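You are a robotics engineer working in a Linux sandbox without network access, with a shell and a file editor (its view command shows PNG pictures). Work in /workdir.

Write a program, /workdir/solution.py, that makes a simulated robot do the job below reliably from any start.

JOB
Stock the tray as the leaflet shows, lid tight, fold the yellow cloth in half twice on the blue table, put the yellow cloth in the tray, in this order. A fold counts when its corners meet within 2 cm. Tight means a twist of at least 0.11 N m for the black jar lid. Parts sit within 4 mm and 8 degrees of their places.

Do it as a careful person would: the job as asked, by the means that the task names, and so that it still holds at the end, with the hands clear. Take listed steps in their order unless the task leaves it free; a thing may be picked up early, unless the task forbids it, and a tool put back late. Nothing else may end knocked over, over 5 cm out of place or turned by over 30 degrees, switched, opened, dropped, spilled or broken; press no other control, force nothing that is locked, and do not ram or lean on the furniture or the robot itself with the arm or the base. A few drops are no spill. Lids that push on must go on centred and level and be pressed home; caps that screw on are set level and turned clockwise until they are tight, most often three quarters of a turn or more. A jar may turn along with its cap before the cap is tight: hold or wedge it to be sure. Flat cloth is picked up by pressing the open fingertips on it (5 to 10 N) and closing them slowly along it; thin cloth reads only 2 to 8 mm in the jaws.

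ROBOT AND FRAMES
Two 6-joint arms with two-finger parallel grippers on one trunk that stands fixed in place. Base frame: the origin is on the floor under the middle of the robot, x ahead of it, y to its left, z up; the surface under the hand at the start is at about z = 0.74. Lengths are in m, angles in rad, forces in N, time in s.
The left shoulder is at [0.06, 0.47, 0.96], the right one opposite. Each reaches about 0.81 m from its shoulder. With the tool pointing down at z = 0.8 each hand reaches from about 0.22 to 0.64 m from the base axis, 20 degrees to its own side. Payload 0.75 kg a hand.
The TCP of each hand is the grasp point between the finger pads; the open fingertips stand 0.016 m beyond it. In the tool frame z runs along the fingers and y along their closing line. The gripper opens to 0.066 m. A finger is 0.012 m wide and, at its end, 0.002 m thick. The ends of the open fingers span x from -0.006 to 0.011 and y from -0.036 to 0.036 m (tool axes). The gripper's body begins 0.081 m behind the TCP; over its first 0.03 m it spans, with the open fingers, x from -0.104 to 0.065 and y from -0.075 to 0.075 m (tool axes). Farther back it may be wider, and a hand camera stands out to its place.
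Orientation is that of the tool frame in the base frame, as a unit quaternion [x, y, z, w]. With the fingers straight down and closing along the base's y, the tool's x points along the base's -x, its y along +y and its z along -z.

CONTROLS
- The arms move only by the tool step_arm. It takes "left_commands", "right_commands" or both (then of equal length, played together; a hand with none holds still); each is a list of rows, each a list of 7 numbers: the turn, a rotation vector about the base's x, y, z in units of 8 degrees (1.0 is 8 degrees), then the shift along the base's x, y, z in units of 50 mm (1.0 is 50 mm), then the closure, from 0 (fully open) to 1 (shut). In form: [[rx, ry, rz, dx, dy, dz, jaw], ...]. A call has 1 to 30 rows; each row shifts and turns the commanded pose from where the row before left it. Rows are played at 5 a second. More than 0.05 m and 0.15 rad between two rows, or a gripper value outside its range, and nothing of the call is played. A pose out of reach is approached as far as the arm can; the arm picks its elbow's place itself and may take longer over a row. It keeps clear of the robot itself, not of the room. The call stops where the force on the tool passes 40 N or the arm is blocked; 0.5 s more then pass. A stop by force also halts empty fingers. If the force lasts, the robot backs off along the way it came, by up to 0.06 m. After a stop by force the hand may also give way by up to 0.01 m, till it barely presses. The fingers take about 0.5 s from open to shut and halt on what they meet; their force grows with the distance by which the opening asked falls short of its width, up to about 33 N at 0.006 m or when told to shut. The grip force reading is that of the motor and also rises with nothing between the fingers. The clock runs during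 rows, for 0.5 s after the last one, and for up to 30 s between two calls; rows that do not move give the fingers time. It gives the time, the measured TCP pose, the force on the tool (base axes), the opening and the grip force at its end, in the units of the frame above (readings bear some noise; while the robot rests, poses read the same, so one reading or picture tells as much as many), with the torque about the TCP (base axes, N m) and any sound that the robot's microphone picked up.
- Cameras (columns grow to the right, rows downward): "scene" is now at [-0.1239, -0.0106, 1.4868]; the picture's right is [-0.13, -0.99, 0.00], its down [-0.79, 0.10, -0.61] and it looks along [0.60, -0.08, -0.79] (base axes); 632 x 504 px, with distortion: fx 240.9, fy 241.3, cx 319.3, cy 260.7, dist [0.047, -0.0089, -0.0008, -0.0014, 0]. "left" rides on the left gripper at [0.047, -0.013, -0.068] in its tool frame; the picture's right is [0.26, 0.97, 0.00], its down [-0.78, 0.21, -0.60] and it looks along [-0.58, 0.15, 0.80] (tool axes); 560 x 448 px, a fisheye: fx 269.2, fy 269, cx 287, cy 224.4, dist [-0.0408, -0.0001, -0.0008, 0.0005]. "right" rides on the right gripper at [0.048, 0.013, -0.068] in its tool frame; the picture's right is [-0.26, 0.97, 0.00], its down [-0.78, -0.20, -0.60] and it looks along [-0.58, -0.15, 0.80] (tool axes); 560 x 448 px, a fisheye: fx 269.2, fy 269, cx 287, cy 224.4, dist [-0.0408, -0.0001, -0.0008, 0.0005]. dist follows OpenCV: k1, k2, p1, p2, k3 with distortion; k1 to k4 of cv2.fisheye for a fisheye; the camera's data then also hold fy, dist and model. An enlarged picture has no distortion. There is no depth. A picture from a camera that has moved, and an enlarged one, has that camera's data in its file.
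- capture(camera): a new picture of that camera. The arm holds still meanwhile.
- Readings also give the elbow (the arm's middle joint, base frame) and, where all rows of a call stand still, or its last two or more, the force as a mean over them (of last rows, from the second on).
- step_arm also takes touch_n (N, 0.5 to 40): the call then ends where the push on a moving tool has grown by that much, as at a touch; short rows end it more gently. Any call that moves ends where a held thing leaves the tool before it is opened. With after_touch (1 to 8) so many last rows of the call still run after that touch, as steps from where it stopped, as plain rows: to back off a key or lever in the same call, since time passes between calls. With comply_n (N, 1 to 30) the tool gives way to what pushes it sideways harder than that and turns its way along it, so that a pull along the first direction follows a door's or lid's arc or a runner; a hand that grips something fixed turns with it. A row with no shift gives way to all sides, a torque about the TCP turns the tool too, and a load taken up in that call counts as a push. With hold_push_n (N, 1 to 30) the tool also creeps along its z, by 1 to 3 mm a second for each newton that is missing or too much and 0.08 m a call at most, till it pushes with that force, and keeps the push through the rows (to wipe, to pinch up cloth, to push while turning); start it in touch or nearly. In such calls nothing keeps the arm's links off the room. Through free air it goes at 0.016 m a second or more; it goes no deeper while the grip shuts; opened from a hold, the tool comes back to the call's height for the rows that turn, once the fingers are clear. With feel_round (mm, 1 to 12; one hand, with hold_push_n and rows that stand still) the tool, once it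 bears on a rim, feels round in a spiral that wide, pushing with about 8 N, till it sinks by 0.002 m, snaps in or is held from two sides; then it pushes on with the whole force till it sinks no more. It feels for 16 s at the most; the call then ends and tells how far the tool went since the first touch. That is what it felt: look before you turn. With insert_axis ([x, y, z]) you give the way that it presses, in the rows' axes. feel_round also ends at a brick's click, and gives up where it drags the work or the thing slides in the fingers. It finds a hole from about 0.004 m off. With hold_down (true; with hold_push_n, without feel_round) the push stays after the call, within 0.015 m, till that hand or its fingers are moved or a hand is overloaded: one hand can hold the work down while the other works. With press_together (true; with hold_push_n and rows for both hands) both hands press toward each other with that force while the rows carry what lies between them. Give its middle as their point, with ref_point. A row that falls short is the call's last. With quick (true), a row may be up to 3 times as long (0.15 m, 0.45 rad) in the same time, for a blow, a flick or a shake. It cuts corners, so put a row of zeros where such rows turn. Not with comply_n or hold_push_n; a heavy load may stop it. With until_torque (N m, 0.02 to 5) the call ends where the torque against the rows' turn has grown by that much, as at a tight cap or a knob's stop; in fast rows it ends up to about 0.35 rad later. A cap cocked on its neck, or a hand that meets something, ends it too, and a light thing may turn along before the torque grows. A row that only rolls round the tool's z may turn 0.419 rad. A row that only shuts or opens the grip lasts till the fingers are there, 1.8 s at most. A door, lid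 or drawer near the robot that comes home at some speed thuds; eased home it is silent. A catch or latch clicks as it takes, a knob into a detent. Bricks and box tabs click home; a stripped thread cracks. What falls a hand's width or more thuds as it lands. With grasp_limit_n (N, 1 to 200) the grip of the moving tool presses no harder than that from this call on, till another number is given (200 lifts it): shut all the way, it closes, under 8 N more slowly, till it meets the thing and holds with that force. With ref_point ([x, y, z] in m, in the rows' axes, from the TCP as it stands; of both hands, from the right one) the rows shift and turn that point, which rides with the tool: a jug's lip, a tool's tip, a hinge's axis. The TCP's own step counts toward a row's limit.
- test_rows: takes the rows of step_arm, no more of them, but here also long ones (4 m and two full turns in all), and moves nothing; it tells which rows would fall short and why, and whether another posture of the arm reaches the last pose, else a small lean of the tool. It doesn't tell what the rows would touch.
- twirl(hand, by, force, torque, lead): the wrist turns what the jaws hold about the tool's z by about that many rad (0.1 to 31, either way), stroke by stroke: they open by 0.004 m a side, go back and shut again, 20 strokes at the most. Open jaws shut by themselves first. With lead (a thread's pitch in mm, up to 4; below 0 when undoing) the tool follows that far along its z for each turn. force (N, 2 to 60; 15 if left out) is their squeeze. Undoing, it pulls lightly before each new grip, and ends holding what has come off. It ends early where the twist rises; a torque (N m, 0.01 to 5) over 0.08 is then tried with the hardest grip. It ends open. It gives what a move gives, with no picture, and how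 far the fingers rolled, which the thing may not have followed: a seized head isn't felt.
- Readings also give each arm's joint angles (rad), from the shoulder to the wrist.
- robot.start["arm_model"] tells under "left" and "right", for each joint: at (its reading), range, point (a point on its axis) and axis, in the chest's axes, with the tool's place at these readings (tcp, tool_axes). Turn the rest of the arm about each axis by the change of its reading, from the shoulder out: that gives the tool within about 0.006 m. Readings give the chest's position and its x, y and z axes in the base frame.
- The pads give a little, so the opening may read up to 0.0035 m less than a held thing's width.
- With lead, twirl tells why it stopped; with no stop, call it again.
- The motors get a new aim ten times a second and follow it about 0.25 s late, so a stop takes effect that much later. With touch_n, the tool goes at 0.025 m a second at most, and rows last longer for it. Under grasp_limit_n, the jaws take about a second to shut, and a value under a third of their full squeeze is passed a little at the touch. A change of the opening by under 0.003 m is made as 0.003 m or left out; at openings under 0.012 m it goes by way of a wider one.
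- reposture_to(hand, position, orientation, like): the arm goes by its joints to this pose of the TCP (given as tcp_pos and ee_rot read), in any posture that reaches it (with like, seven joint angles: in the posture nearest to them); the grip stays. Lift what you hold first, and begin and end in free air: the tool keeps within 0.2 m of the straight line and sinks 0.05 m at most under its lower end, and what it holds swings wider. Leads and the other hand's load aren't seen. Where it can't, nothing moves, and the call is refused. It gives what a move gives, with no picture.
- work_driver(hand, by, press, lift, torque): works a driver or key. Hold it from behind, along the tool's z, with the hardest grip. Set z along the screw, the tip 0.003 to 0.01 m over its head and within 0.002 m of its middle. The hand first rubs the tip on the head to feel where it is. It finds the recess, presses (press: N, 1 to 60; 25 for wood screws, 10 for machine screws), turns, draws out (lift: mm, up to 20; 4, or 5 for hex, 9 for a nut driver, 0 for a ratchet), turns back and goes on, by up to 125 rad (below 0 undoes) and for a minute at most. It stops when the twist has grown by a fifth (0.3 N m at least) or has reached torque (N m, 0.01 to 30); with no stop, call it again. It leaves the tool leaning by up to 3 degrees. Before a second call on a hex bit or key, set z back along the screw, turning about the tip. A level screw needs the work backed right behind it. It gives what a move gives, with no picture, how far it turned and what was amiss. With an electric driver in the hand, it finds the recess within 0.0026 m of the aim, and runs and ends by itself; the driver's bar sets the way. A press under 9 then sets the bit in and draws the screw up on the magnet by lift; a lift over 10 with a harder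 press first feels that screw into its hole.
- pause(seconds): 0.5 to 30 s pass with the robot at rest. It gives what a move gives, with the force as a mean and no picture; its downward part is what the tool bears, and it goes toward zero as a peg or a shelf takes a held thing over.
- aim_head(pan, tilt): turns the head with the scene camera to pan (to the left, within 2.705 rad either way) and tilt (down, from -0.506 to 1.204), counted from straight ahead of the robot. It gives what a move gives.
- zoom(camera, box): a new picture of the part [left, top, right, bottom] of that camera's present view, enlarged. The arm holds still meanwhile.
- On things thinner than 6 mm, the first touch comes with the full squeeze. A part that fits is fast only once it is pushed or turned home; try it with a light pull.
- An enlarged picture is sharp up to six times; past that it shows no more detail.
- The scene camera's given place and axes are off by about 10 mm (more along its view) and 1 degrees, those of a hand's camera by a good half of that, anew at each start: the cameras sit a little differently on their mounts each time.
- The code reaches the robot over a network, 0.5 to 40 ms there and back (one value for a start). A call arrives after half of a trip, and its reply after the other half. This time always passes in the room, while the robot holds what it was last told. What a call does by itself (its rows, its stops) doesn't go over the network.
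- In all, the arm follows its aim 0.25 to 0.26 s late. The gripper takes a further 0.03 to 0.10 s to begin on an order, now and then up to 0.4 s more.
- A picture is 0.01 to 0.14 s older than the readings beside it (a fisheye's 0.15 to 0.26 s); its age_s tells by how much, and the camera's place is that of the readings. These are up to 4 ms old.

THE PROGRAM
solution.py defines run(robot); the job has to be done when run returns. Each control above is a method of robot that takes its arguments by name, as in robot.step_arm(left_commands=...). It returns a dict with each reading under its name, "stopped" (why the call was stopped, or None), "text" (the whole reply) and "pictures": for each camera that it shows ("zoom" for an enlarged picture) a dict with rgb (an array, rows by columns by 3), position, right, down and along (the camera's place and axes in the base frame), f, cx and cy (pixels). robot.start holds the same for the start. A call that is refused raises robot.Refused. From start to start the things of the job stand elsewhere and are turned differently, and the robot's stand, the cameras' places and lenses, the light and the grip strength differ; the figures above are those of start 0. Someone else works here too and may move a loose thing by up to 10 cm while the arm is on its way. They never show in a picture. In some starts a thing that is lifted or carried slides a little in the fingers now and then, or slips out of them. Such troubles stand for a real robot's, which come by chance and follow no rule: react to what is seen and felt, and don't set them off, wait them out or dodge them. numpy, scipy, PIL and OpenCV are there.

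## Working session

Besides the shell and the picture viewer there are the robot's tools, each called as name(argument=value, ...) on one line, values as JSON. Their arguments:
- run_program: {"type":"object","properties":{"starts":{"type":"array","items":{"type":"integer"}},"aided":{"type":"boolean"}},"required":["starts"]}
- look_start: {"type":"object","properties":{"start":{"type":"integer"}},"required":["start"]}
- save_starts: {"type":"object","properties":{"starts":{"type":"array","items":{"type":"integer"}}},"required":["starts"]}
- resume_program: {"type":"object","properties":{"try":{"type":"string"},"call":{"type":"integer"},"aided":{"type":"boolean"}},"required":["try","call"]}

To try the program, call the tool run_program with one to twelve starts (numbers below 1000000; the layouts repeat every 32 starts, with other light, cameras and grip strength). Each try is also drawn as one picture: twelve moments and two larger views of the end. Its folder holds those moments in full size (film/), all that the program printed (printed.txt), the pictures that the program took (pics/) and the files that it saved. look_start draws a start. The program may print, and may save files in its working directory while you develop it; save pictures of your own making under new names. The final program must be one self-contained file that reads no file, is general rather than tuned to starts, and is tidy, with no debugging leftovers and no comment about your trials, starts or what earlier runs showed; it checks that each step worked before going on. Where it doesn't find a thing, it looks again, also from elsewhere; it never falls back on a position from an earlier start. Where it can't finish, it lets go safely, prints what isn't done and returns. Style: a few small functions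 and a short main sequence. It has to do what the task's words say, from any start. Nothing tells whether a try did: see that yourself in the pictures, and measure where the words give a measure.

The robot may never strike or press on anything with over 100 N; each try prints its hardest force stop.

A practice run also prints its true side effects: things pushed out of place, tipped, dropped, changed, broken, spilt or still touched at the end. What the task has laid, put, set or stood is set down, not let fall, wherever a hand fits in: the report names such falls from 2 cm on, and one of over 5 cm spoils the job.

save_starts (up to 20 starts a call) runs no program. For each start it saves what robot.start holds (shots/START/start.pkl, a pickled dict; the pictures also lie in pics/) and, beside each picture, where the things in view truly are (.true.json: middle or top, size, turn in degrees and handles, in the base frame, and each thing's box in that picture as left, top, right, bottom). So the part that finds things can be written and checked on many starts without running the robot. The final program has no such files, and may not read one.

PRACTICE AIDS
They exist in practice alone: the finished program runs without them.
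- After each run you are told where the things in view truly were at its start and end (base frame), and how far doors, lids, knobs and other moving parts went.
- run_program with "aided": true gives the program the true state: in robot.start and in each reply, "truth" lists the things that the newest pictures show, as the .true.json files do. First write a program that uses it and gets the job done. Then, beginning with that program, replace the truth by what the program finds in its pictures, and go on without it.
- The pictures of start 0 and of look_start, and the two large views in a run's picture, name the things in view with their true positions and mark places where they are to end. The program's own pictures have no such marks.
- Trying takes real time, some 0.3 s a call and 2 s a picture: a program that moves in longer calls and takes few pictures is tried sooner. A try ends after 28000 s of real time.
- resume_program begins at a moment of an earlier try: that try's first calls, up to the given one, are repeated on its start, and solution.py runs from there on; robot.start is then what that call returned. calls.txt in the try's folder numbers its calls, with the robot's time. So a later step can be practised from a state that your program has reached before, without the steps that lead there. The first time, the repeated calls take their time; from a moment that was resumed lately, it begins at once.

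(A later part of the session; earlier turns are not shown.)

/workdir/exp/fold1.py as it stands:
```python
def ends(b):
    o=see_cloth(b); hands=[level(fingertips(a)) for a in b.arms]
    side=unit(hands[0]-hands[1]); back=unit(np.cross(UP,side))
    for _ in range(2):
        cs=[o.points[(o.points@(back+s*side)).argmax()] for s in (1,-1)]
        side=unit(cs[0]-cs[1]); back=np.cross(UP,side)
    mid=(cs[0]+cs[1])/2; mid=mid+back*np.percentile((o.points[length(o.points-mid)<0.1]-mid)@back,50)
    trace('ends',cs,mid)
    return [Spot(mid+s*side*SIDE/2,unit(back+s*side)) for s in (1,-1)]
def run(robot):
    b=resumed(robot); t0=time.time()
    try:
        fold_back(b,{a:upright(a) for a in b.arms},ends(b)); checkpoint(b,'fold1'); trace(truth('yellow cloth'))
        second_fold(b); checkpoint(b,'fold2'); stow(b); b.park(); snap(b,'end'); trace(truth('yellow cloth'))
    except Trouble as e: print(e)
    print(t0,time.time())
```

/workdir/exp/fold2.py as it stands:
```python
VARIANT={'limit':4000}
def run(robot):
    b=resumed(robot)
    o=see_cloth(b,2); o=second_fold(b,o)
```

```bash
cd /workdir && cat dev/twist.py && python3 dev/twist.py 039 | head -150
```

```text
import sys,glob,re,pickle,numpy as np
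for run in sys.argv[1:]:
  for d in sorted(glob.glob(f'/workdir/runs/{run}*')):
    print(d.split('/')[-1]); out=[]; cur=None; on=False
    for l in open(d+'/log.txt'):
        if 'done set its lid' in l: on=True
        if 'done tighten' in l: on=False
        if not on: continue
        m=re.search(r'\[(\d+) t=(\d+)\] twist (\d+) (\d+) (\S+)',l)
        if m: cur=[m.group(1),m.group(4),m.group(5)]; out.append(cur)
        m=re.search(r"truth (\{.*\})",l)
        if m and cur is not None:
            t=eval(m.group(1)); cur.append((t['yaw'],t['centre'][2],t['tilt']))
    pj=pl=None; s=''
    for c in out:
        j,l=c[3][0],c[4][0]
        if pj is not None: s+=f"(j{(pj-j+60)%360-60:.0f} l{(pl-l+60)%360-60:.0f}) "
        s+=f"| #{c[0]} n{c[1]} T{c[2]} z{c[4][1]*1000-700:.0f} "; pj,pl=j,l
    print('   ',s)
039_start66
    | #183 n19 T0.0 z102 (j15 l178) | #202 n19 T0.12 z101 (j28 l178) | #223 n19 T0.07 z100 (j130 l179) | #245 n19 T0.09 z99 (j97 l98) | #264 n19 T-0.1 z99 (j173 l173) | #282 n19 T0.18 z99 
039_start67
    | #176 n19 T0.05 z102 (j19 l185) | #195 n19 T0.11 z101 (j44 l183) | #216 n19 T0.12 z100 (j122 l180) | #237 n19 T0.16 z99 (j178 l179) | #260 n19 T0.21 z99 (j178 l178) | #283 n19 T0.2 z99 (j181 l181) | #305 n19 T0.23 z99 
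039_start69
    | #130 n10 T0.1 z103 (j12 l97) | #150 n10 T0.06 z102 (j43 l104) | #171 n12 T0.24 z102 (j26 l97) | #193 n11 T0.2 z101 (j49 l101) | #214 n12 T0.21 z101 (j8 l112) | #235 n12 T0.11 z100 (j42 l110) | #256 n12 T0.25 z100 
039_start72
    | #161 n11 T0.1 z104 (j44 l94) | #181 n11 T0.08 z103 (j10 l100) | #202 n11 T0.09 z102 (j42 l100) | #224 n11 T0.17 z102 (j18 l68) | #246 n9 T0.18 z101 (j27 l48) | #268 n6 T0.12 z101 (j3 l52) | #290 n6 T0.12 z100 (j10 l45) | #311 n6 T0.23 z100 (j1 l38) | #331 n5 T0.05 z103 (j0 l34) | #352 n5 T0.0 z103 (j2 l39) | #372 n5 T0.18 z102 (j13 l22) | #394 n5 T-0.06 z102 (j10 l15) | #415 n5 T0.0 z99 (j9 l15) | #434 n5 T-0.01 z102 (j28 l30) | #454 n5 T0.07 z99 (j11 l11) | #473 n6 T0.03 z102 (j21 l21) | #490 n5 T0.06 z99 (j20 l20) | #512 n5 T0.09 z99 (j28 l28) | #534 n6 T0.12 z99 (j38 l37) | #556 n6 T0.11 z99 (j31 l31) | #578 n6 T0.32 z99 
039_start75
    | #135 n19 T0.0 z102 (j42 l177) | #154 n19 T0.1 z101 (j7 l182) | #176 n19 T0.04 z100 (j131 l177) | #199 n19 T0.06 z99 (j98 l100) | #220 n19 T-0.26 z99 (j95 l95) | #239 n19 T-0.26 z99 (j94 l96) | #255 n19 T-0.11 z100 (j117 l117) | #273 n19 T-0.11 z100 
039_start76
    | #203 n19 T0.01 z102 (j94 l177) | #222 n19 T0.07 z102 (j47 l185) | #243 n19 T0.17 z100 (j129 l182) | #264 n19 T0.2 z100 
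039_start79
    | #288 n19 T0.03 z102 (j162 l166) | #308 n19 T0.14 z102 (j170 l185) | #330 n19 T0.12 z102 (j17 l181) | #350 n19 T0.1 z101 (j106 l123) | #370 n19 T-0.12 z102 (j108 l113) | #388 n19 T-0.16 z101 (j45 l46) | #407 n19 T-0.13 z101 (j51 l54) | #425 n19 T0.01 z103 
039_start82
    | #168 n19 T0.01 z102 (j147 l168) | #188 n19 T0.13 z102 (j124 l179) | #209 n19 T0.17 z102 (j107 l182) | #229 n19 T0.17 z101 (j103 l120) | #250 n19 T-0.18 z101 (j133 l159) | #270 n19 T0.39 z101 
039_start83
    | #164 n14 T0.03 z103 (j89 l111) | #182 n13 T0.16 z103 (j74 l105) | #204 n13 T0.13 z102 (j101 l139) | #226 n15 T0.15 z102 (j89 l144) | #248 n15 T0.07 z101 (j100 l163) | #270 n17 T0.17 z101 (j114 l151) | #292 n16 T0.2 z101 
039_start85
    | #137 n19 T0.06 z103 (j109 l174) | #157 n19 T0.12 z102 (j142 l179) | #178 n19 T0.26 z101 
039_start87
    | #164 n10 T0.07 z103 (j46 l94) | #184 n10 T0.08 z103 (j50 l93) | #205 n11 T0.31 z102 
039_start91
    | #180 n19 T-0.01 z102 (j151 l162) | #200 n19 T0.26 z103 
```

```bash
cd /workdir && cat dev/lays.py && ONLY="fold1 turned gathered fold2 stow1 end" python3 dev/lays.py 039 | cut -c1-220 | head -150
```

```text
import sys,glob,re,numpy as np
from numpy import array
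np.set_printoptions(precision=0,suppress=True,linewidth=200)
import json,os
TOPS='/workdir/dev/tops.json'; tops=json.load(open(TOPS)) if os.path.exists(TOPS) else {}
only=os.environ.get('ONLY','turned gathered fold2 patted stow1 stow2 end').split()
for run in sys.argv[1:]:
  for d in sorted(glob.glob(f'/workdir/runs/{run}_*'),key=lambda s:(s.split('/')[-1][:3],int(re.search(r'start(\d+)',s).group(1)))):
    lay=None; strip=False
    for l in open(d+'/log.txt'):
        if '] variant' in l: lay=None; strip=False; var=l.split('variant')[1].strip()
        if '] trouble' in l: print(d.split('/')[-1],l.strip()[:80])
        if strip and ('] sweep' in l): sw=l.split('] ',1)[1].strip()[6:]
        if strip and ('] off' in l) and 'sweep' in only: print('       ',sw,l.split('] ',1)[1].strip())
        m=re.match(r'\[(\d+) t=(\d+)\] snap (\w+) \((\[\[.*?\]\]), ([\d.]+)\)',l)
        if m:
            name,c=m.group(3),np.array(eval(m.group(4)))*1000
            if name=='lay' and not strip: lay=c
            if name=='turned':
                strip=True; key=str(np.round(c[:,:2].mean(0)/3)); 
                if lay is not None: top=[int(k) for k in np.argsort(-lay[:,2])[:2]]; tops[m.group(1)+d.split('start')[1]]=top
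                else: top=next((tops[k] for k in (str(int(m.group(1))-j)+re.search(r'start(\d+)',d).group(1) for j in (1,2,3)) if k in tops),None) or [int(k) for k in np.argsort(-c[:,2])[:2]]
                bot=[k for k in range(4) if k not in top]
                nt,ft=sorted(top,key=lambda k:c[k,0]); nb,fb=sorted(bot,key=lambda k:c[k,0]); print(d.split('/')[-1],var); f0=c[ft]-c[fb]
            if name in only and strip:
                two=max(np.linalg.norm(c[i,:2]-c[j,:2]) for i in range(4) for j in range(4)); three=max(np.linalg.norm(c[i]-c[j]) for i in range(4) for j in range(4))
                print(f'  {m.group(1)} {name:9s} near',c[nt]-c[nb],' far',c[ft]-c[fb],' n-f',(c[nt]+c[nb]-c[ft]-c[fb])/2,*((round(two),round(three)) if two<99 else ()),*re.findall(r'\]\), (0\.\d+)\)',l))
        m=re.match(r'\[(\d+) t=(\d+)\] (laid) (\(.*?\)) \((\[\[.*?\]\]), ([\d.]+)\)(.*)',l)
        if m:
            c=np.array(eval(m.group(5)))*1000
            print(f'  {m.group(1)} laid      near',c[nt]-c[nb],' far',c[ft]-c[fb],'WEDGE',round((c[ft]-c[fb]-f0)[1]),'skew',round((c[nb]-(c[ft]+c[fb])/2)[1]),m.group(7)[-17:])
json.dump(tops,open(TOPS,'w'))
039_start66 [544 t=652] trouble the cloth could not be carriedTraceback (most recent call last):
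  File "/workdir/dev/lays.py", line 24, in <module>
    nt,ft=sorted(top,key=lambda k:c[k,0]); nb,fb=sorted(bot,key=lambda k:c[k,0]); print(d.split('/')[-1],var); f0=c[ft]-c[fb]
                                                                                                         ^^^
NameError: name 'var' is not defined. Did you mean: 'vars'?
```

```bash
cd /workdir && sed -i 's/lay=None; strip=False$/lay=None; strip=False; var=""/' dev/lays.py && sed -i "s/if '\] trouble' in l: print(d.split('\/')\[-1\],l.strip()\[:80\])/if '] trouble' in l: print(d.split('\/')[-1],l.strip()[:80]); strip=False/" dev/lays.py && ONLY="turned gathered fold2 stow1 end" python3 dev/lays.py 039 | cut -c1-220 | head -150
```

```text
039_start66 [544 t=652] trouble the cloth could not be carried
039_start66 
  650 turned    near [-11.   7.   9.]  far [-3. -5. 11.]  n-f [-298.  -26.    7.]
  681 gathered  near [ 2. 17. 18.]  far [-4. -5. 12.]  n-f [-265.  -14.   13.] 0.0029 0.0038
  684 laid      near [ 5. 15. 18.]  far [ 2. -1. -6.] WEDGE 4 skew 32  [0.0029, 0.0038]
  693 fold2     near [-8. 15.  8.]  far [ 2. -1. -4.]  n-f [-25. -16.  12.] 32 36
  709 stow1     near [-11.  13.  15.]  far [ 1.  0. -4.]  n-f [-21. -14.   8.] 28 33 0.0077
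  715 end       near [22. -3. -1.]  far [-1. -1. -3.]  n-f [-10.  18.  10.] 28 31
039_start67 
  610 turned    near [10.  2. 11.]  far [ 4. -7.  7.]  n-f [-308.  -16.    3.]
  640 gathered  near [ 4.  8. -1.]  far [ 4. -6.  7.]  n-f [-274.   -9.    6.] 0.0028 0.0028
  643 laid      near [ 8.  4. -1.]  far [ -2.   7. -14.] WEDGE 14 skew 38  [0.0028, 0.0025]
  652 fold2     near [7. 5. 2.]  far [  2.   7. -12.]  n-f [ 2. -6.  9.] 12 19
  668 stow1     near [9. 5. 2.]  far [  2.   7. -13.]  n-f [ 4. -7.  8.] 13 19 0.004
  674 end       near [ 3. -8.  1.]  far [  4.   6. -13.]  n-f [-6. -9.  5.] 17 21
039_start69 
  551 turned    near [9. 2. 6.]  far [ 11. -10.  -7.]  n-f [-310.   -1.    4.]
  582 gathered  near [-3.  3. 10.]  far [11. -9. -7.]  n-f [-275.    3.   -2.] 0.0024 0.0024
  585 laid      near [4. 4. 6.]  far [ 0. 17.  6.] WEDGE 27 skew 32  [0.0024, 0.0024]
039_start69 [587 t=702] trouble the cloth did not lie flat
039_start76 [465 t=523] trouble the cloth could not be carried
039_start76 
  570 turned    near [ 8. 10.  2.]  far [ 6. -2. -5.]  n-f [-311.   -9.   -6.]
  603 gathered  near [ 6. 23. 13.]  far [ 6. -2. -3.]  n-f [-291.  -12.    1.] 0.0028 0.0077
  606 laid      near [13. 18. 19.]  far [-2. 11. -3.] WEDGE 13 skew -4  [0.0028, 0.0077]
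  615 fold2     near [ 4. 12. 19.]  far [-1.  9. -1.]  n-f [-4.  0. 18.] 13 29
  632 stow1     near [13. 15.  9.]  far [-1.  9. -2.]  n-f [ 4.  4. 16.] 20 27 0.0077
  638 end       near [ 17. -15.   2.]  far [ 9.  1. -3.]  n-f [ 7. -8. 16.] 25 30
039_start82 
  485 turned    near [8. 0. 3.]  far [ 3. -9. 16.]  n-f [-308.    2.   -4.]
  517 gathered  near [6. 9. 9.]  far [ 3. -9. 16.]  n-f [-274.    0.   -4.] 0.0023 0.0039
  520 laid      near [4. 5. 3.]  far [ -4.  10. -16.] WEDGE 19 skew 36  [0.0023, 0.0036]
  529 fold2     near [0. 2. 3.]  far [  0.   9. -12.]  n-f [ -7. -12.  12.] 19 27
  545 stow1     near [1. 1. 3.]  far [  2.   8. -12.]  n-f [ -8. -12.  10.] 19 25 0.0049
  551 end       near [ 1. -1.  3.]  far [  5.   3. -10.]  n-f [-9.  5. 12.] 13 21
039_start83 
  687 turned    near [ 4.  3. 10.]  far [-3.  1. 12.]  n-f [-308.  -10.   -7.]
  718 gathered  near [11. 11. 20.]  far [-3.  1. 13.]  n-f [-282.   -5.   -4.] 0.0081 0.0073
  721 laid      near [ 66. 107. 108.]  far [ 40. 113.   0.] WEDGE 112 skew -54  [0.0081, 0.0075]
039_start83 [723 t=951] trouble the cloth did not lie flat
039_start85 
  444 turned    near [ 1.  3. 14.]  far [ 1. -5.  4.]  n-f [-303.   -6.    2.]
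  475 gathered  near [20.  4.  6.]  far [ 1. -5.  4.]  n-f [-270.   -2.    9.] 0.0026 0.0022
  478 laid      near [18.  8.  6.]  far [ 4.  8. -3.] WEDGE 13 skew 20  [0.0026, 0.0022]
  487 fold2     near [ 2. -3. 17.]  far [5. 9. 4.]  n-f [-8. -6. 14.] 16 25
  502 stow1     near [ 2. -2. 17.]  far [5. 9. 4.]  n-f [-8. -6. 14.] 16 25 0.0041
  508 end       near [ 1. -3. 14.]  far [ 6. -4.  1.]  n-f [-6.  0. 14.] 11 22
039_start87 [719 t=964] trouble the cloth could not be spread out
039_start91 
  477 turned    near [4. 2. 8.]  far [ 1.  6. 10.]  n-f [-308.  -15.    2.]
  510 gathered  near [-4.  6.  2.]  far [ 1.  5. 11.]  n-f [-284.  -14.    4.] 0.0035 0.0081
  513 laid      near [-2.  8.  3.]  far [  0.  12. -10.] WEDGE 6 skew -19  [0.0035, 0.0081]
  522 fold2     near [-14.   6.   1.]  far [ -1.  12. -10.]  n-f [ 0. -4. 12.] 15 22
  538 stow1     near [-8.  7.  1.]  far [ -1.  12. -12.]  n-f [ 8. -2. 12.] 17 24 0.0037
  544 end       near [6. 3. 3.]  far [11.  5. -9.]  n-f [  0. -13.  11.] 19 23
```

```bash
cd /workdir && ls runs | awk -F_ '{print $1}' | uniq -c | tr '\n' ' '; grep -l "snap patted" runs/*/log.txt | tr '\n' ' '; ONLY="fold2 patted end" python3 dev/lays.py $(grep -l "snap patted" runs/*/log.txt | sed 's/runs\/\([0-9]*\)_.*/\1/' | uniq) 2>&1 | grep -v laid | cut -c1-160 | head -60; cat exp/iron.py | head -60
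```

```text
      1 002       1 004       1 005       1 006       3 007       2 008       3 009      12 010       3 011       2 012       7 013       8 014       8 015       8 016       1 017       1 018       1 019      12 020       1 021      12 022       1 023      12 024      12 025       1 026       1 027       1 028       1 029       1 030      12 031      12 032      12 033       1 034       1 035       1 036       1 037       1 038      12 039 runs/032_start0/log.txt runs/032_start1/log.txt runs/032_start11/log.txt runs/032_start13/log.txt runs/032_start14/log.txt runs/032_start18/log.txt runs/032_start4/log.txt runs/033_start10/log.txt runs/033_start15/log.txt runs/033_start16/log.txt runs/033_start6/log.txt runs/033_start7/log.txt runs/033_start9/log.txt 032_start0 {'limit': 420, 'iron': 1}
  234 fold2     near [-10. -11.   7.]  far [12. 32. -7.]  n-f [-13.   2.   0.] 34 35
  251 patted    near [ 0. -2.  2.]  far [ 9. 35. -6.]  n-f [-20.   2.  -1.] 36 37
  269 end       near [-6. -2.  1.]  far [34. -8. -7.]  n-f [ 3. 16.  1.] 35 36
032_start1 {'limit': 420, 'iron': 0}
  222 fold2     near [-12. -13.  11.]  far [13. 29.  0.]  n-f [-12.   6.   6.] 32 32
  239 patted    near [ -3. -11.   0.]  far [16. 28.  0.]  n-f [-16.   6.   0.] 32 32
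032_start1 [254 t=388] trouble the cloth could not be carried
032_start2 {'limit': 420, 'iron': 1}
032_start2 [293 t=416] trouble the cloth did not lie flat
032_start3 {'limit': 420, 'iron': 1}
032_start3 [312 t=455] trouble the cloth did not lie flat
032_start4 {'limit': 420, 'iron': 1}
  263 fold2     near [2. 4. 6.]  far [22.  7.  5.]  n-f [-26.  10.   4.] 38 38
  280 patted    near [4. 5. 1.]  far [22.  8.  5.]  n-f [-30.  12.   2.] 43 43
  300 end       near [0. 0. 5.]  far [  7. -14.   4.]  n-f [16. 40.  6.] 49 49
032_start5 {'limit': 420, 'iron': 0}
032_start5 [285 t=408] trouble the cloth could not be carried
032_start8 [108 t=146] trouble the cloth could not be carried
032_start8 [290 t=423] trouble practice time is up
032_start11 {'limit': 420, 'iron': 0}
  235 fold2     near [0. 6. 7.]  far [12. 28. -3.]  n-f [14.  9. 12.] 33 36
  252 patted    near [-2.  5.  5.]  far [12. 27. -1.]  n-f [14. 11.  6.] 33 34
  269 end       near [ 3. -1.  6.]  far [30. -6. -4.]  n-f [ 10. -16.   7.] 34 35
032_start13 {'limit': 420, 'iron': 1}
  321 fold2     near [-3.  1. -1.]  far [ 2.  4. -1.]  n-f [-8. -2. 11.] 12 16
  338 patted    near [3. 7. 1.]  far [ 3.  3. -1.]  n-f [-14.   0.   3.] 18 18
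  355 end       near [ 4. -5.  0.]  far [ 2.  0. -2.]  n-f [-3.  6.  9.] 11 15
032_start14 {'limit': 420, 'iron': 1}
  254 fold2     near [3. 6. 9.]  far [10. 15. -2.]  n-f [ 4.  4. 14.] 18 25
  271 patted    near [3. 7. 7.]  far [ 8. 15. -1.]  n-f [4. 5. 9.] 18 22
  289 end       near [ 4. -5.  8.]  far [14. -3. -3.]  n-f [ 10. -21.  10.] 31 34
032_start18 {'limit': 420, 'iron': 0}
  256 fold2     near [-3.  2. 24.]  far [-1. 15.  2.]  n-f [-2.  4. 22.] 15 38
  273 patted    near [-18.   5.  13.]  far [-2. 10.  0.]  n-f [-1.  4.  6.] 19 23
  290 end       near [-1.  1. 20.]  far [ 8.  0. -1.]  n-f [ 2. -8. 16.] 11 27
032_start19 {'limit': 420, 'iron': 0}
032_start19 [249 t=355] trouble the cloth could not be carried
033_start0 [198 t=283] trouble the cloth could not be picked up
033_start0 [300 t=443] trouble the cloth could not be carried
033_start1 [280 t=426] trouble practice time is up
033_start4 {'limit': 400, 'span': 0.034, 'stow': 0.05}
033_start4 [242 t=372] trouble the cloth did not lie flat
033_start6 {'limit': 400, 'span': 0.034, 'stow': 0.05}
  281 fold2     near [3. 6. 1.]  far [ -1.  10. -11.]  n-f [ 4.  5. 11.] 14 18
  298 patted    near [4. 5. 0.]  far [ 5.  9. -1.]  n-f [6. 7. 6.] 17 18
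  320 end       near [ 3. -3.  0.]  far [ 8.  0. -8.]  n-f [ 12. -18.   0.] 25 26
033_start7 {'limit': 400, 'span': 0.034, 'stow': 0.036}
  321 fold2     near [ 3. -2.  8.]  far [ 2.  3. -1.]  n-f [-4. -0. 12.] 6 18
  339 patted    near [ 3. -1.  6.]  far [ 2.  3. -1.]  n-f [-4.  0. 10.] 6 13
  362 end       near [  3. -12.   5.]  far [ 3. -3. -2.]  n-f [ 2. -4. 10.] 12 17
033_start9 {'limit': 400, 'span': 0.049, 'stow': 0.036}
  292 fold2     near [-3.  8.  5.]  far [ 9.  0. -4.]  n-f [ 0. -3.  4.] 9 11
  309 patted    near [ 2. 18. -1.]  far [ 8. -2. -1.]  n-f [-5. -8.  3.] 19 19
  332 end       near [ 17. -10.   5.]  far [ 0. -6. -2.]  n-f [-4. -4.  6.] 20 20
033_start10 [141 t=209] trouble the cloth could not be carried
033_start10 {'limit': 400, 'span': 0.049, 'stow': 0.05}
  369 fold2     near [0. 2. 6.]  far [9. 7. 4.]  n-f [ 4. -4. 13.] 11 20
  386 patted    near [ 9. -9.  8.]  far [11.  6.  2.]  n-f [ 7. -6.  8.] 19 23
  409 end       near [ -7. -15.   6.]  far [ 6. -1.  0.]  n-f [  0. -20.  10.] 28 31
VARIANT={'limit':4000}
def shot(b,k,name):
    b.left.move(raised(b.left.pose,0.0)); c=np.array(truth('yellow cloth')['own_corners'])[k]
    v=b.look(c,0.07); draw('snap',v.rgb); trace(name,cloth_truth())
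def run(robot):
    b=resumed(robot); b.park(); see_cloth(b); arm=b.left
    for k in (1,0):
        cs=np.array(truth('yellow cloth')['own_corners']); c=cs[k]; out=unit(level(c)-level(cs.mean(0)))
        shot(b,k,'before')
        arm.closure=1.0
        hd=bearing(out)+180 if k==1 else bearing(out)
        hd=wrapped(hd)
        pose=lambda far,z: reaching(arm,tool(level(c+far*out,z),hd))
        b.travel(arm,arm.within_reach(pose(-0.012,0.06))); arm.lower(pose(-0.012,0.004)); arm.press(10,arm.rest(10)); arm.move(pose(-0.012,0.05),pose(-0.012,0.2)); b.park(arm)
        shot(b,k,'pressed')
        b.travel(arm,arm.within_reach(pose(-0.05,0.06))); arm.move(pose(-0.05,0.02)); arm.move(pose(-0.05,0.006),speed=0.05); arm.move(pose(0.02,0.005),speed=0.05);  arm.move(pose(0.02,0.05),pose(0,0.2)); b.park(arm)
        shot(b,k,'stroked')
```

```bash
cd /workdir && python3 dev/snapn.py 039 4 0.6 fold2,end 66 67 76 82 85 91; cat dev/snapn.py
```

```text
(906, 1516, 3) 12
import sys,glob,cv2,numpy as np,re
# snapn.py run cols scale names(comma) starts...
run,cols,scale,names=sys.argv[1],int(sys.argv[2]),float(sys.argv[3]),sys.argv[4].split(','); imgs=[]
for s in sys.argv[5:]:
    s,_,rng=s.partition(':'); lo,hi=map(int,rng.split('-')) if rng else (0,1e9)
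    d=f'/workdir/runs/{run}_start{s}'
    for l in open(d+'/log.txt'):
        m=re.match(r'\[(\d+) t=(\d+)\] snap (\w+)',l)
        if m and m.group(3) in names and lo<=int(m.group(1))<=hi:
            i=cv2.imread(f'{d}/{int(m.group(1)):04d}_snap.png'); i=cv2.resize(i,None,fx=scale,fy=scale,interpolation=cv2.INTER_AREA); cv2.putText(i,s,(4,i.shape[0]-6),0,0.7,(0,255,255),2); imgs.append(i)
h=max(i.shape[0] for i in imgs); w=max(i.shape[1] for i in imgs); out=np.zeros((h*-(-len(imgs)//cols),w*cols,3),np.uint8)
for k,i in enumerate(imgs): out[k//cols*h:k//cols*h+i.shape[0],k%cols*w:k%cols*w+i.shape[1]]=i
cv2.imwrite('/tmp/m.png',out); print(out.shape,len(imgs))
```

View /tmp/m.png

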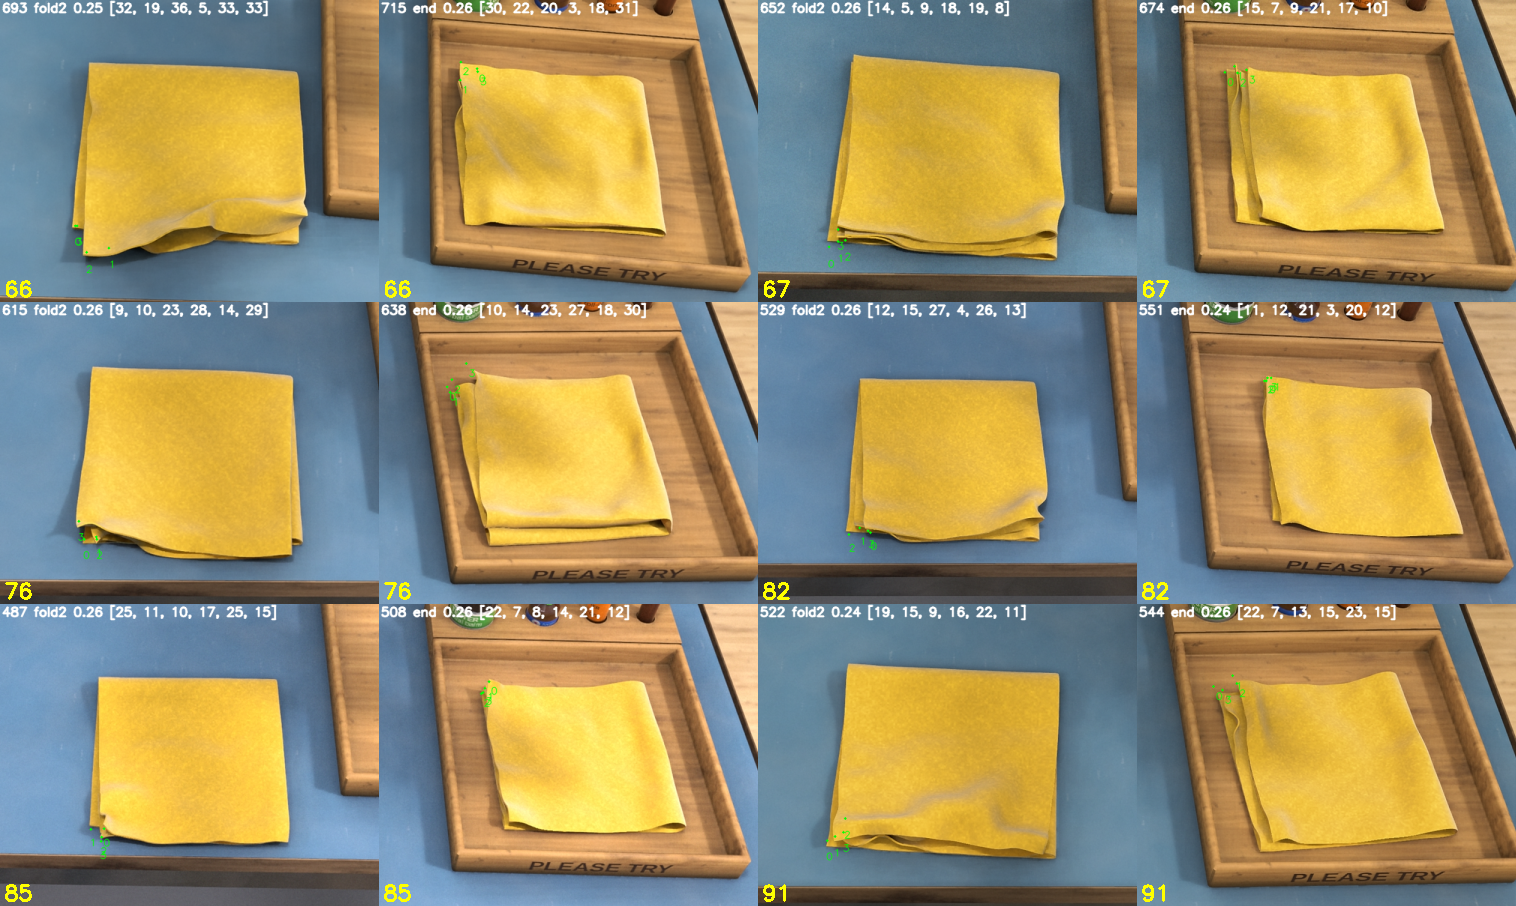

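```bash
cd /workdir && grep -h "\] before\|\] pressed\|\] stroked" runs/*/log.txt | cut -c1-200 | head -20; cat exp/crease.py | head -50; cat exp/gentle.py | head -40
```

```text
[181 t=262] before ([[0.694, 0.167, 0.757], [0.395, 0.208, 0.753], [0.35, -0.102, 0.741], [0.663, -0.129, 0.748]], 0.97)
[193 t=277] pressed ([[0.694, 0.168, 0.757], [0.391, 0.202, 0.748], [0.35, -0.102, 0.741], [0.663, -0.129, 0.748]], 0.97)
[201 t=289] stroked ([[0.694, 0.169, 0.757], [0.385, 0.208, 0.747], [0.35, -0.101, 0.741], [0.663, -0.129, 0.748]], 0.98)
[203 t=290] before ([[0.694, 0.169, 0.757], [0.385, 0.208, 0.747], [0.35, -0.101, 0.741], [0.663, -0.129, 0.748]], 0.98)
[215 t=307] pressed ([[0.695, 0.169, 0.755], [0.389, 0.209, 0.747], [0.35, -0.1, 0.741], [0.663, -0.13, 0.748]], 0.98)
[223 t=320] stroked ([[0.714, 0.183, 0.754], [0.405, 0.22, 0.747], [0.366, -0.087, 0.741], [0.678, -0.121, 0.748]], 0.99)
[181 t=262] before ([[0.694, 0.167, 0.757], [0.395, 0.208, 0.753], [0.35, -0.102, 0.741], [0.663, -0.129, 0.748]], 0.97)
VARIANT={}
def corners(): return np.array(truth('yellow cloth')['own_corners'])
def shot(b,name,at,r=0.06):
    v=b.look(np.array(at),r); img=np.uint8(v.rgb).copy()
    cv2.putText(img,f'{REC.n} {name}',(3,25),0,0.8,(255,255,255),2,cv2.LINE_AA); draw('snap',img)
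    trace('shot',name,np.round(corners()*1000).astype(int).tolist())
def poke(b,arm,at,heading,force=8):
    arm.closure=1.0
    pose=tool(level(at),heading)@frame(-TIPS)
    arm.move(raised(pose,0.035)); arm.move(raised(pose,0.006),speed=0.08); arm.press(force); arm.move(raised(pose,0.035))
def run(robot):
    b=resumed(robot); L,R=b.arms
    release(L); b.park()
    o=see_cloth(b); c=corners(); mid=c.mean(0)
    shot(b,'c1 before',c[1]); shot(b,'c0 before',c[0])
    b.travel(R,tool(level(c[1],0.06),0))
    inward=unit((mid-c[1])*[1,1,0])
    poke(b,R,c[1]+0.008*inward,0); b.park(R); shot(b,'c1 poked tip',c[1])
    b.travel(R,tool(level(c[1],0.06),0))
    for d in (0.018,0.03): poke(b,R,c[1]+d*inward,0,15)
    b.park(R); shot(b,'c1 poked more',c[1])
    # fresh places on the near edge
    o=see_cloth(b); end=o.end(-b.desk[:3,0],0.06); out=end.pose[:3,0]
    for arm,y,bite,wait in ((L,-0.148,0.016,0),(L,-0.07,0.022,0),(R,0.0,0.032,0),(R,0.07,0.012,0)):
        BITES[1]=bite
        o=see_cloth(b); end=o.end(-b.desk[:3,0],0.06); out=end.pose[:3,0]
        at=apply(end.pose,(0,y,0)); ok=pinch(b,arm,o.spot(at,out))
        arm.move(raised(arm.pose,0.03)); trace('held',bite,arm.width)
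        arm.move(raised(arm.pose,-0.043),speed=0.08)
        release(arm); b.park(arm); shot(b,f'bite {bite}',at)
    shot(b,'all',mid,0.2)
VARIANT={'limit':4000}
def shot(b,k,name):
    b.left.play(b.left.rest()); c=np.array(truth('yellow cloth')['own_corners'])[k]
    v=b.look(c,0.07); draw('snap',v.rgb); trace(name,cloth_truth())
def sweep2(arm,pick,end):
    down=arm.way(-UP).tolist()
    arm.play(arm.rest(5),hold_push_n=7,insert_axis=down)
    step=arm.nudge(-pick.spot.out*(arm.width/2+0.004)/6)[:6]
    closures,arm.closure,arm.drive[1]=np.linspace(arm.closure,end,7)[1:],end,1
    arm.play([step+[float(c)] for c in closures]+arm.rest(3),hold_push_n=7,insert_axis=down)
    trace('swept',arm.width,arm.reply[arm.side+'_grip_force'])
def run(robot):
    b=resumed(robot); b.park(); o=see_cloth(b); arm=b.right
    shot(b,2,'before')
    tip=min(o.tips(),key=lambda t:length(t.at-o.corners[3]))
    spot=min(o.spots(tip),key=lambda s:s.out[0]); pick=best_pinching(b,arm,[spot])
    for end in (1-0.006/OPEN,1-0.003/OPEN,1.0):
        arm.closure=1-pick.span/OPEN
        b.travel(arm,raised(pick.pose,0.03)); arm.lower(raised(pick.pose,0.005)); sweep2(arm,pick,end)
        arm.move(shifted(pick.pose,(0.03,0.03,0.09))); arm.play(arm.rest(30)); b.look(); trace('lifted',arm.width,arm.reply[arm.side+'_grip_force'],cloth_truth()); arm.play(arm.rest(30))
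        arm.move(shifted(pick.pose,(-0.005,0,0.01)),speed=0.1); release(arm); b.park(arm); shot(b,2,'after')
        o=see_cloth(b); tip=min(o.tips(),key=lambda t:length(t.at-o.corners[3]))
        spot=min(o.spots(tip),key=lambda s:s.out[0]); pick=best_pinching(b,arm,[spot])
```

```bash
cd /workdir && ls -la --time-style=full-iso dev/old8* exp/*.py | awk '{print $7,$9}' | cut -c1-8,19- | sort | tr '\n' ' '; for f in dev/old85*.txt exp/fold1.py exp/fold2.py exp/fold3.py exp/cloth*.py; do echo "== $f"; grep -A1 "^def .*\(fold\|strip\)" $f | grep -v "^--" | cut -c1-170; done
```

```text
00:06:41 exp/iron.py 00:18:10 exp/gentle.py 00:23:12 exp/lay.py 00:31:16 dev/old80e.txt 00:31:16 dev/old85e.txt 00:32:52 exp/cloth3.py 01:25:44 dev/old80f.txt 01:25:44 dev/old85f.txt 01:26:14 exp/cloth4.py 02:03:13 dev/old85g.txt 02:03:13 exp/cloth5.py 02:37:12 exp/fold3.py 03:56:01 exp/full.py 17:28:38 exp/cal.py 17:41:19 exp/survey.py 18:02:38 exp/stock.py 18:21:49 exp/cloth1.py 19:56:35 exp/fold1.py 20:45:22 dev/old80.txt 20:45:22 dev/old85.txt 21:34:58 exp/crease.py 21:59:32 dev/old85b.txt 22:46:58 exp/twopress.py 22:49:30 dev/old85c.txt 23:22:21 dev/old80d.txt 23:22:21 dev/old85d.txt 23:23:26 exp/cloth2.py 23:52:44 exp/fold2.py == dev/old85.txt
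def fold_back(bench, turns, corners):
    """Bring the held corners onto the free ones and let go there."""
def first_fold(bench):
    """Open the cloth out step by step until the hands have it by one edge, and fold it by that."""
def second_fold(bench):
    arm = bench.left
== dev/old85b.txt
def fold_back(bench, arms, layers):
    """Bring the held end onto the free one and let go there, if that lies flat and square; gives whether it did."""
def first_fold(bench):
    for _ in range(4):
def second_fold(bench):
    arm = bench.right
== dev/old85c.txt
def fold_back(bench, grips, layers):
    """Bring the held end onto the free one and let go there, if that lies flat and square; gives whether it did."""
def first_fold(bench):
    for _ in range(4):
def second_fold(bench):
    bench.park()
== dev/old85d.txt
def fold(bench, picks, layers, insets, y, leans=(0, 0)):
    """Take an end by its corners, lay the cloth out from the near edge, and bring that end back onto the other."""
def first_fold(bench):
    fold(bench, spread(bench), 1, (INSET, INSET), -0.05)
def second_fold(bench):
    bench.park()
== dev/old85e.txt
def fold(bench, outline, insets, stances, hang, way):
    """Pinch the cloth up between the middles of its left and right sides, let both halves hang, and lay them down.
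def first_fold(bench):
    """Fold the spread cloth, and lay it down with the crease on its left."""
def second_fold(bench, outline):
    """Fold the strip with the hands leaning apart, and lay it down with the crease on its far side."""
== dev/old85f.txt
def fold_back(bench, grips, layers, sideways):
    """Bring the held end back onto the one that trails on the table, and let go; gives the cloth's outline."""
def first_fold(bench):
    """Fold the cloth sideways, so that its corners meet on the left and its ends face to and from the robot."""
def second_fold(bench, outline):
    """Fold the strip with the hands leaning apart, so that its corners meet near the robot."""
== dev/old85g.txt
def fold_back(bench, grips, layers, sideways):
    """Bring the held end back onto the one that trails on the table, and let go; gives the cloth's outline."""
def first_fold(bench):
    """Fold the cloth so that its corners meet near the robot."""
def turn_strip(bench, outline):
    """Slide the strip round under two fingertips, till its right end faces the robot."""
def second_fold(bench, outline):
    """Fold the strip with the hands leaning apart, so that its corners meet near the robot."""
== exp/fold1.py
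== exp/fold2.py
== exp/fold3.py
def second_fold(bench, outline):
    left,right=bench.arms
== exp/cloth1.py
== exp/cloth2.py
== exp/cloth3.py
== exp/cloth4.py
== exp/cloth5.py
def second_fold(bench, outline, rng):
    end, insets, stances = outline.end(-bench.desk[:3, 0], 0.25), (0.019, 0.012), ((90, -15), (-90, -15))
```

```bash
cd /workdir && grep -h "\] trailing 2\|\] strip" runs/039_start{66,67,69,76,82,85,91}/log.txt | cut -c1-150; python3 dev/snapn.py 039 4 0.6 gathered,lay,held,fold2 66:660-720 82:490-560 85:450-510 91:480-540
```

```text
[650 t=826] strip 0.481 0.157 0.01 -177 [0.2722 0.0864 0.744 ]
[686 t=880] trailing 2 0.158 0.005 -174 [-0.217 -0.011  0.104] [ 0.2918 -0.0445  0.744 ]
[610 t=825] strip 0.494 0.157 0.005 -178 [0.2735 0.0819 0.744 ]
[645 t=875] trailing 2 0.156 0.002 -176 [-0.238 -0.011  0.106] [ 0.2729 -0.0384  0.744 ]
[551 t=644] strip 0.494 0.158 0.006 -179 [0.2736 0.1533 0.744 ]
[587 t=702] trailing 2 0.15 0.039 -174 [-0.239  0.009  0.106] [0.2722 0.0495 0.744 ]
[570 t=685] strip 0.489 0.155 0.008 -179 [0.2706 0.0846 0.744 ]
[608 t=740] trailing 2 0.158 0.002 179 [-0.237  0.004  0.105] [ 0.2686 -0.0094  0.744 ]
[485 t=617] strip 0.495 0.158 0.002 -180 [0.2766 0.087  0.744 ]
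[522 t=666] trailing 2 0.157 0.003 -176 [-0.238 -0.015  0.107] [ 0.2702 -0.0445  0.744 ]
[444 t=543] strip 0.49 0.158 0.011 -179 [0.2758 0.0837 0.744 ]
[480 t=590] trailing 2 0.157 0.006 -177 [-0.237 -0.008  0.106] [ 0.2706 -0.0281  0.744 ]
[477 t=604] strip 0.493 0.158 0.007 -176 [0.2696 0.0838 0.744 ]
[515 t=653] trailing 2 0.157 0.002 176 [-0.24   0.005  0.105] [0.264  0.0094 0.744 ]
(1208, 1516, 3) 16
```

View /tmp/m.png

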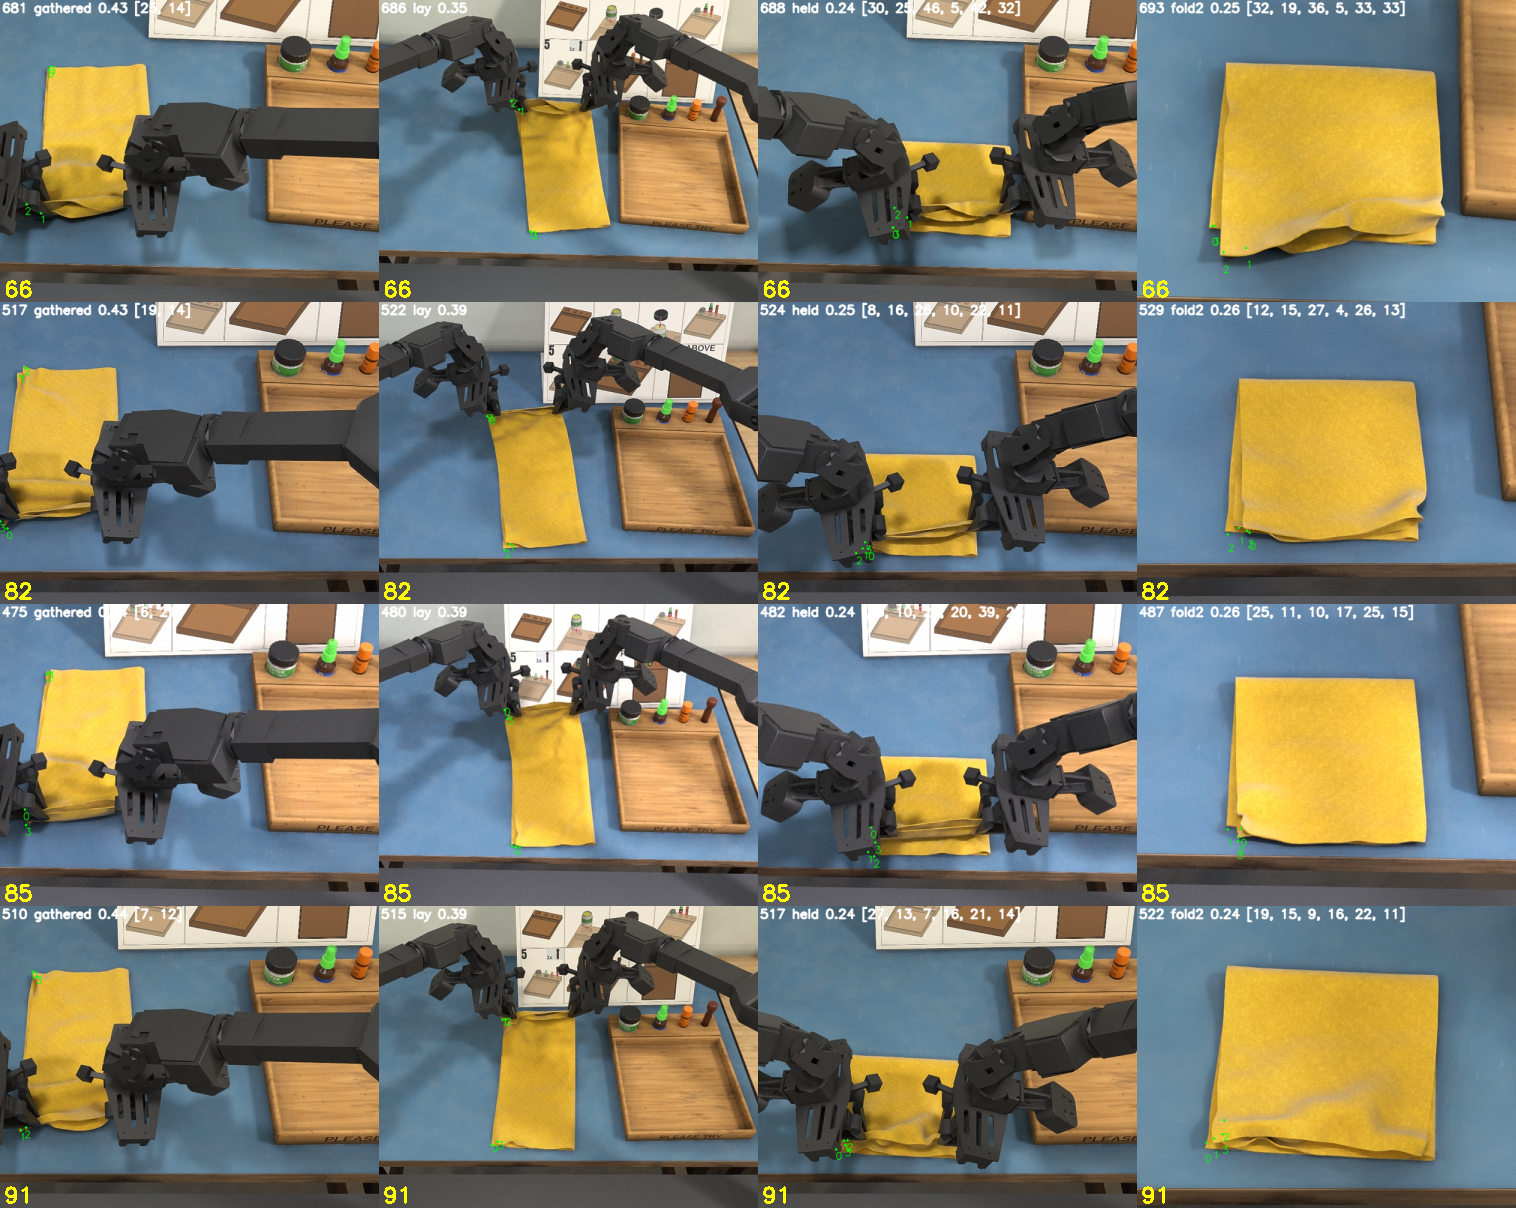

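```bash
cd /workdir && python3 dev/snapn.py 039 4 0.6 fold1,turned,gathered,lay 69:500-590 83:640-730 76:520-610; grep -v "\] move\|\] press" runs/039_start83/log.txt | sed -n '/\[68[0-9] /,/\[723 /p' | cut -c1-250
```

```text
(1208, 1516, 3) 15
[681 t=881] bear left [0.353  0.2173 0.7404] [-1.9 -0.2 -3.6] [-0.2  0.5 14. ]
[681 t=881] bear right [ 0.356  -0.0191  0.7417] [ 0.7  3.4 -2.3] [3.1 2.1 5.8]
[687 t=894] snap turned ([[0.58, 0.188, 0.764], [0.583, 0.187, 0.752], [0.271, 0.176, 0.746], [0.275, 0.179, 0.756]], 0.5) [12, 312, 11, 305, 310, 308] []
[687 t=894] strip 0.495 0.157 0.005 -177 [0.2721 0.0999 0.744 ]
[690 t=902] spot left [0.2698 0.1522 0.744 ] [ 3. -1.  0.] 0.8
[697 t=916] sweep left 0.0085 moved [21.9  5.4 -0.9] of 24 [-7.   4.4  9.9] 
[697 t=916] off [-1.6  2.8 -1.5]
[701 t=918] pinch left [0.2728 0.1512 0.744 ] -177 [ 0.07  0.   -1.  ] width 0.0081 0 tips [0.3133 0.1559 0.7485] truth ([[0.58, 0.188, 0.764], [0.583, 0.187, 0.752], [0.297, 0.177, 0.751], [0.302, 0.18, 0.772]], 0.47)
[705 t=926] spot right [0.2751 0.0346 0.744 ] [ 6. 10.  0.] 2.2
[712 t=940] sweep right 0.0078 moved [28.4 -2.3 -0.9] of 24 [-5.6 -5.4 10.5] 
[712 t=940] off [ 2.8 -3.3 -0.8]
[717 t=943] pinch right [0.2811 0.0446 0.744 ] -177 [ 0.06  0.14 -0.99] width 0.0073 0 tips [0.3259 0.0495 0.7485] truth ([[0.58, 0.188, 0.764], [0.583, 0.187, 0.751], [0.294, 0.177, 0.743], [0.305, 0.188, 0.763]], 0.45)
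[718 t=943] snap gathered ([[0.58, 0.188, 0.764], [0.583, 0.187, 0.751], [0.294, 0.177, 0.743], [0.305, 0.188, 0.763]], 0.45) [13, 289, 25, 275, 287, 278] [('left', array([0.313, 0.155, 0.747]), 0.0081), ('right', array([0.326, 0.049, 0.748]), 0.0073
[721 t=951] laid (0,) ([[0.277, 0.109, 0.741], [0.237, -0.004, 0.741], [0.438, -0.002, 0.758], [0.504, 0.105, 0.866]], 0.46) [0.0081, 0.0075]
[723 t=951] snap lay ([[0.277, 0.109, 0.741], [0.237, -0.004, 0.741], [0.437, -0.002, 0.758], [0.505, 0.105, 0.866]], 0.46) [120, 201, 167, 260, 195, 315] [('left', array([0.507, 0.073, 0.847]), 0.0081), ('right', array([ 0.504, -0.036,  0.848]), 0.0
```

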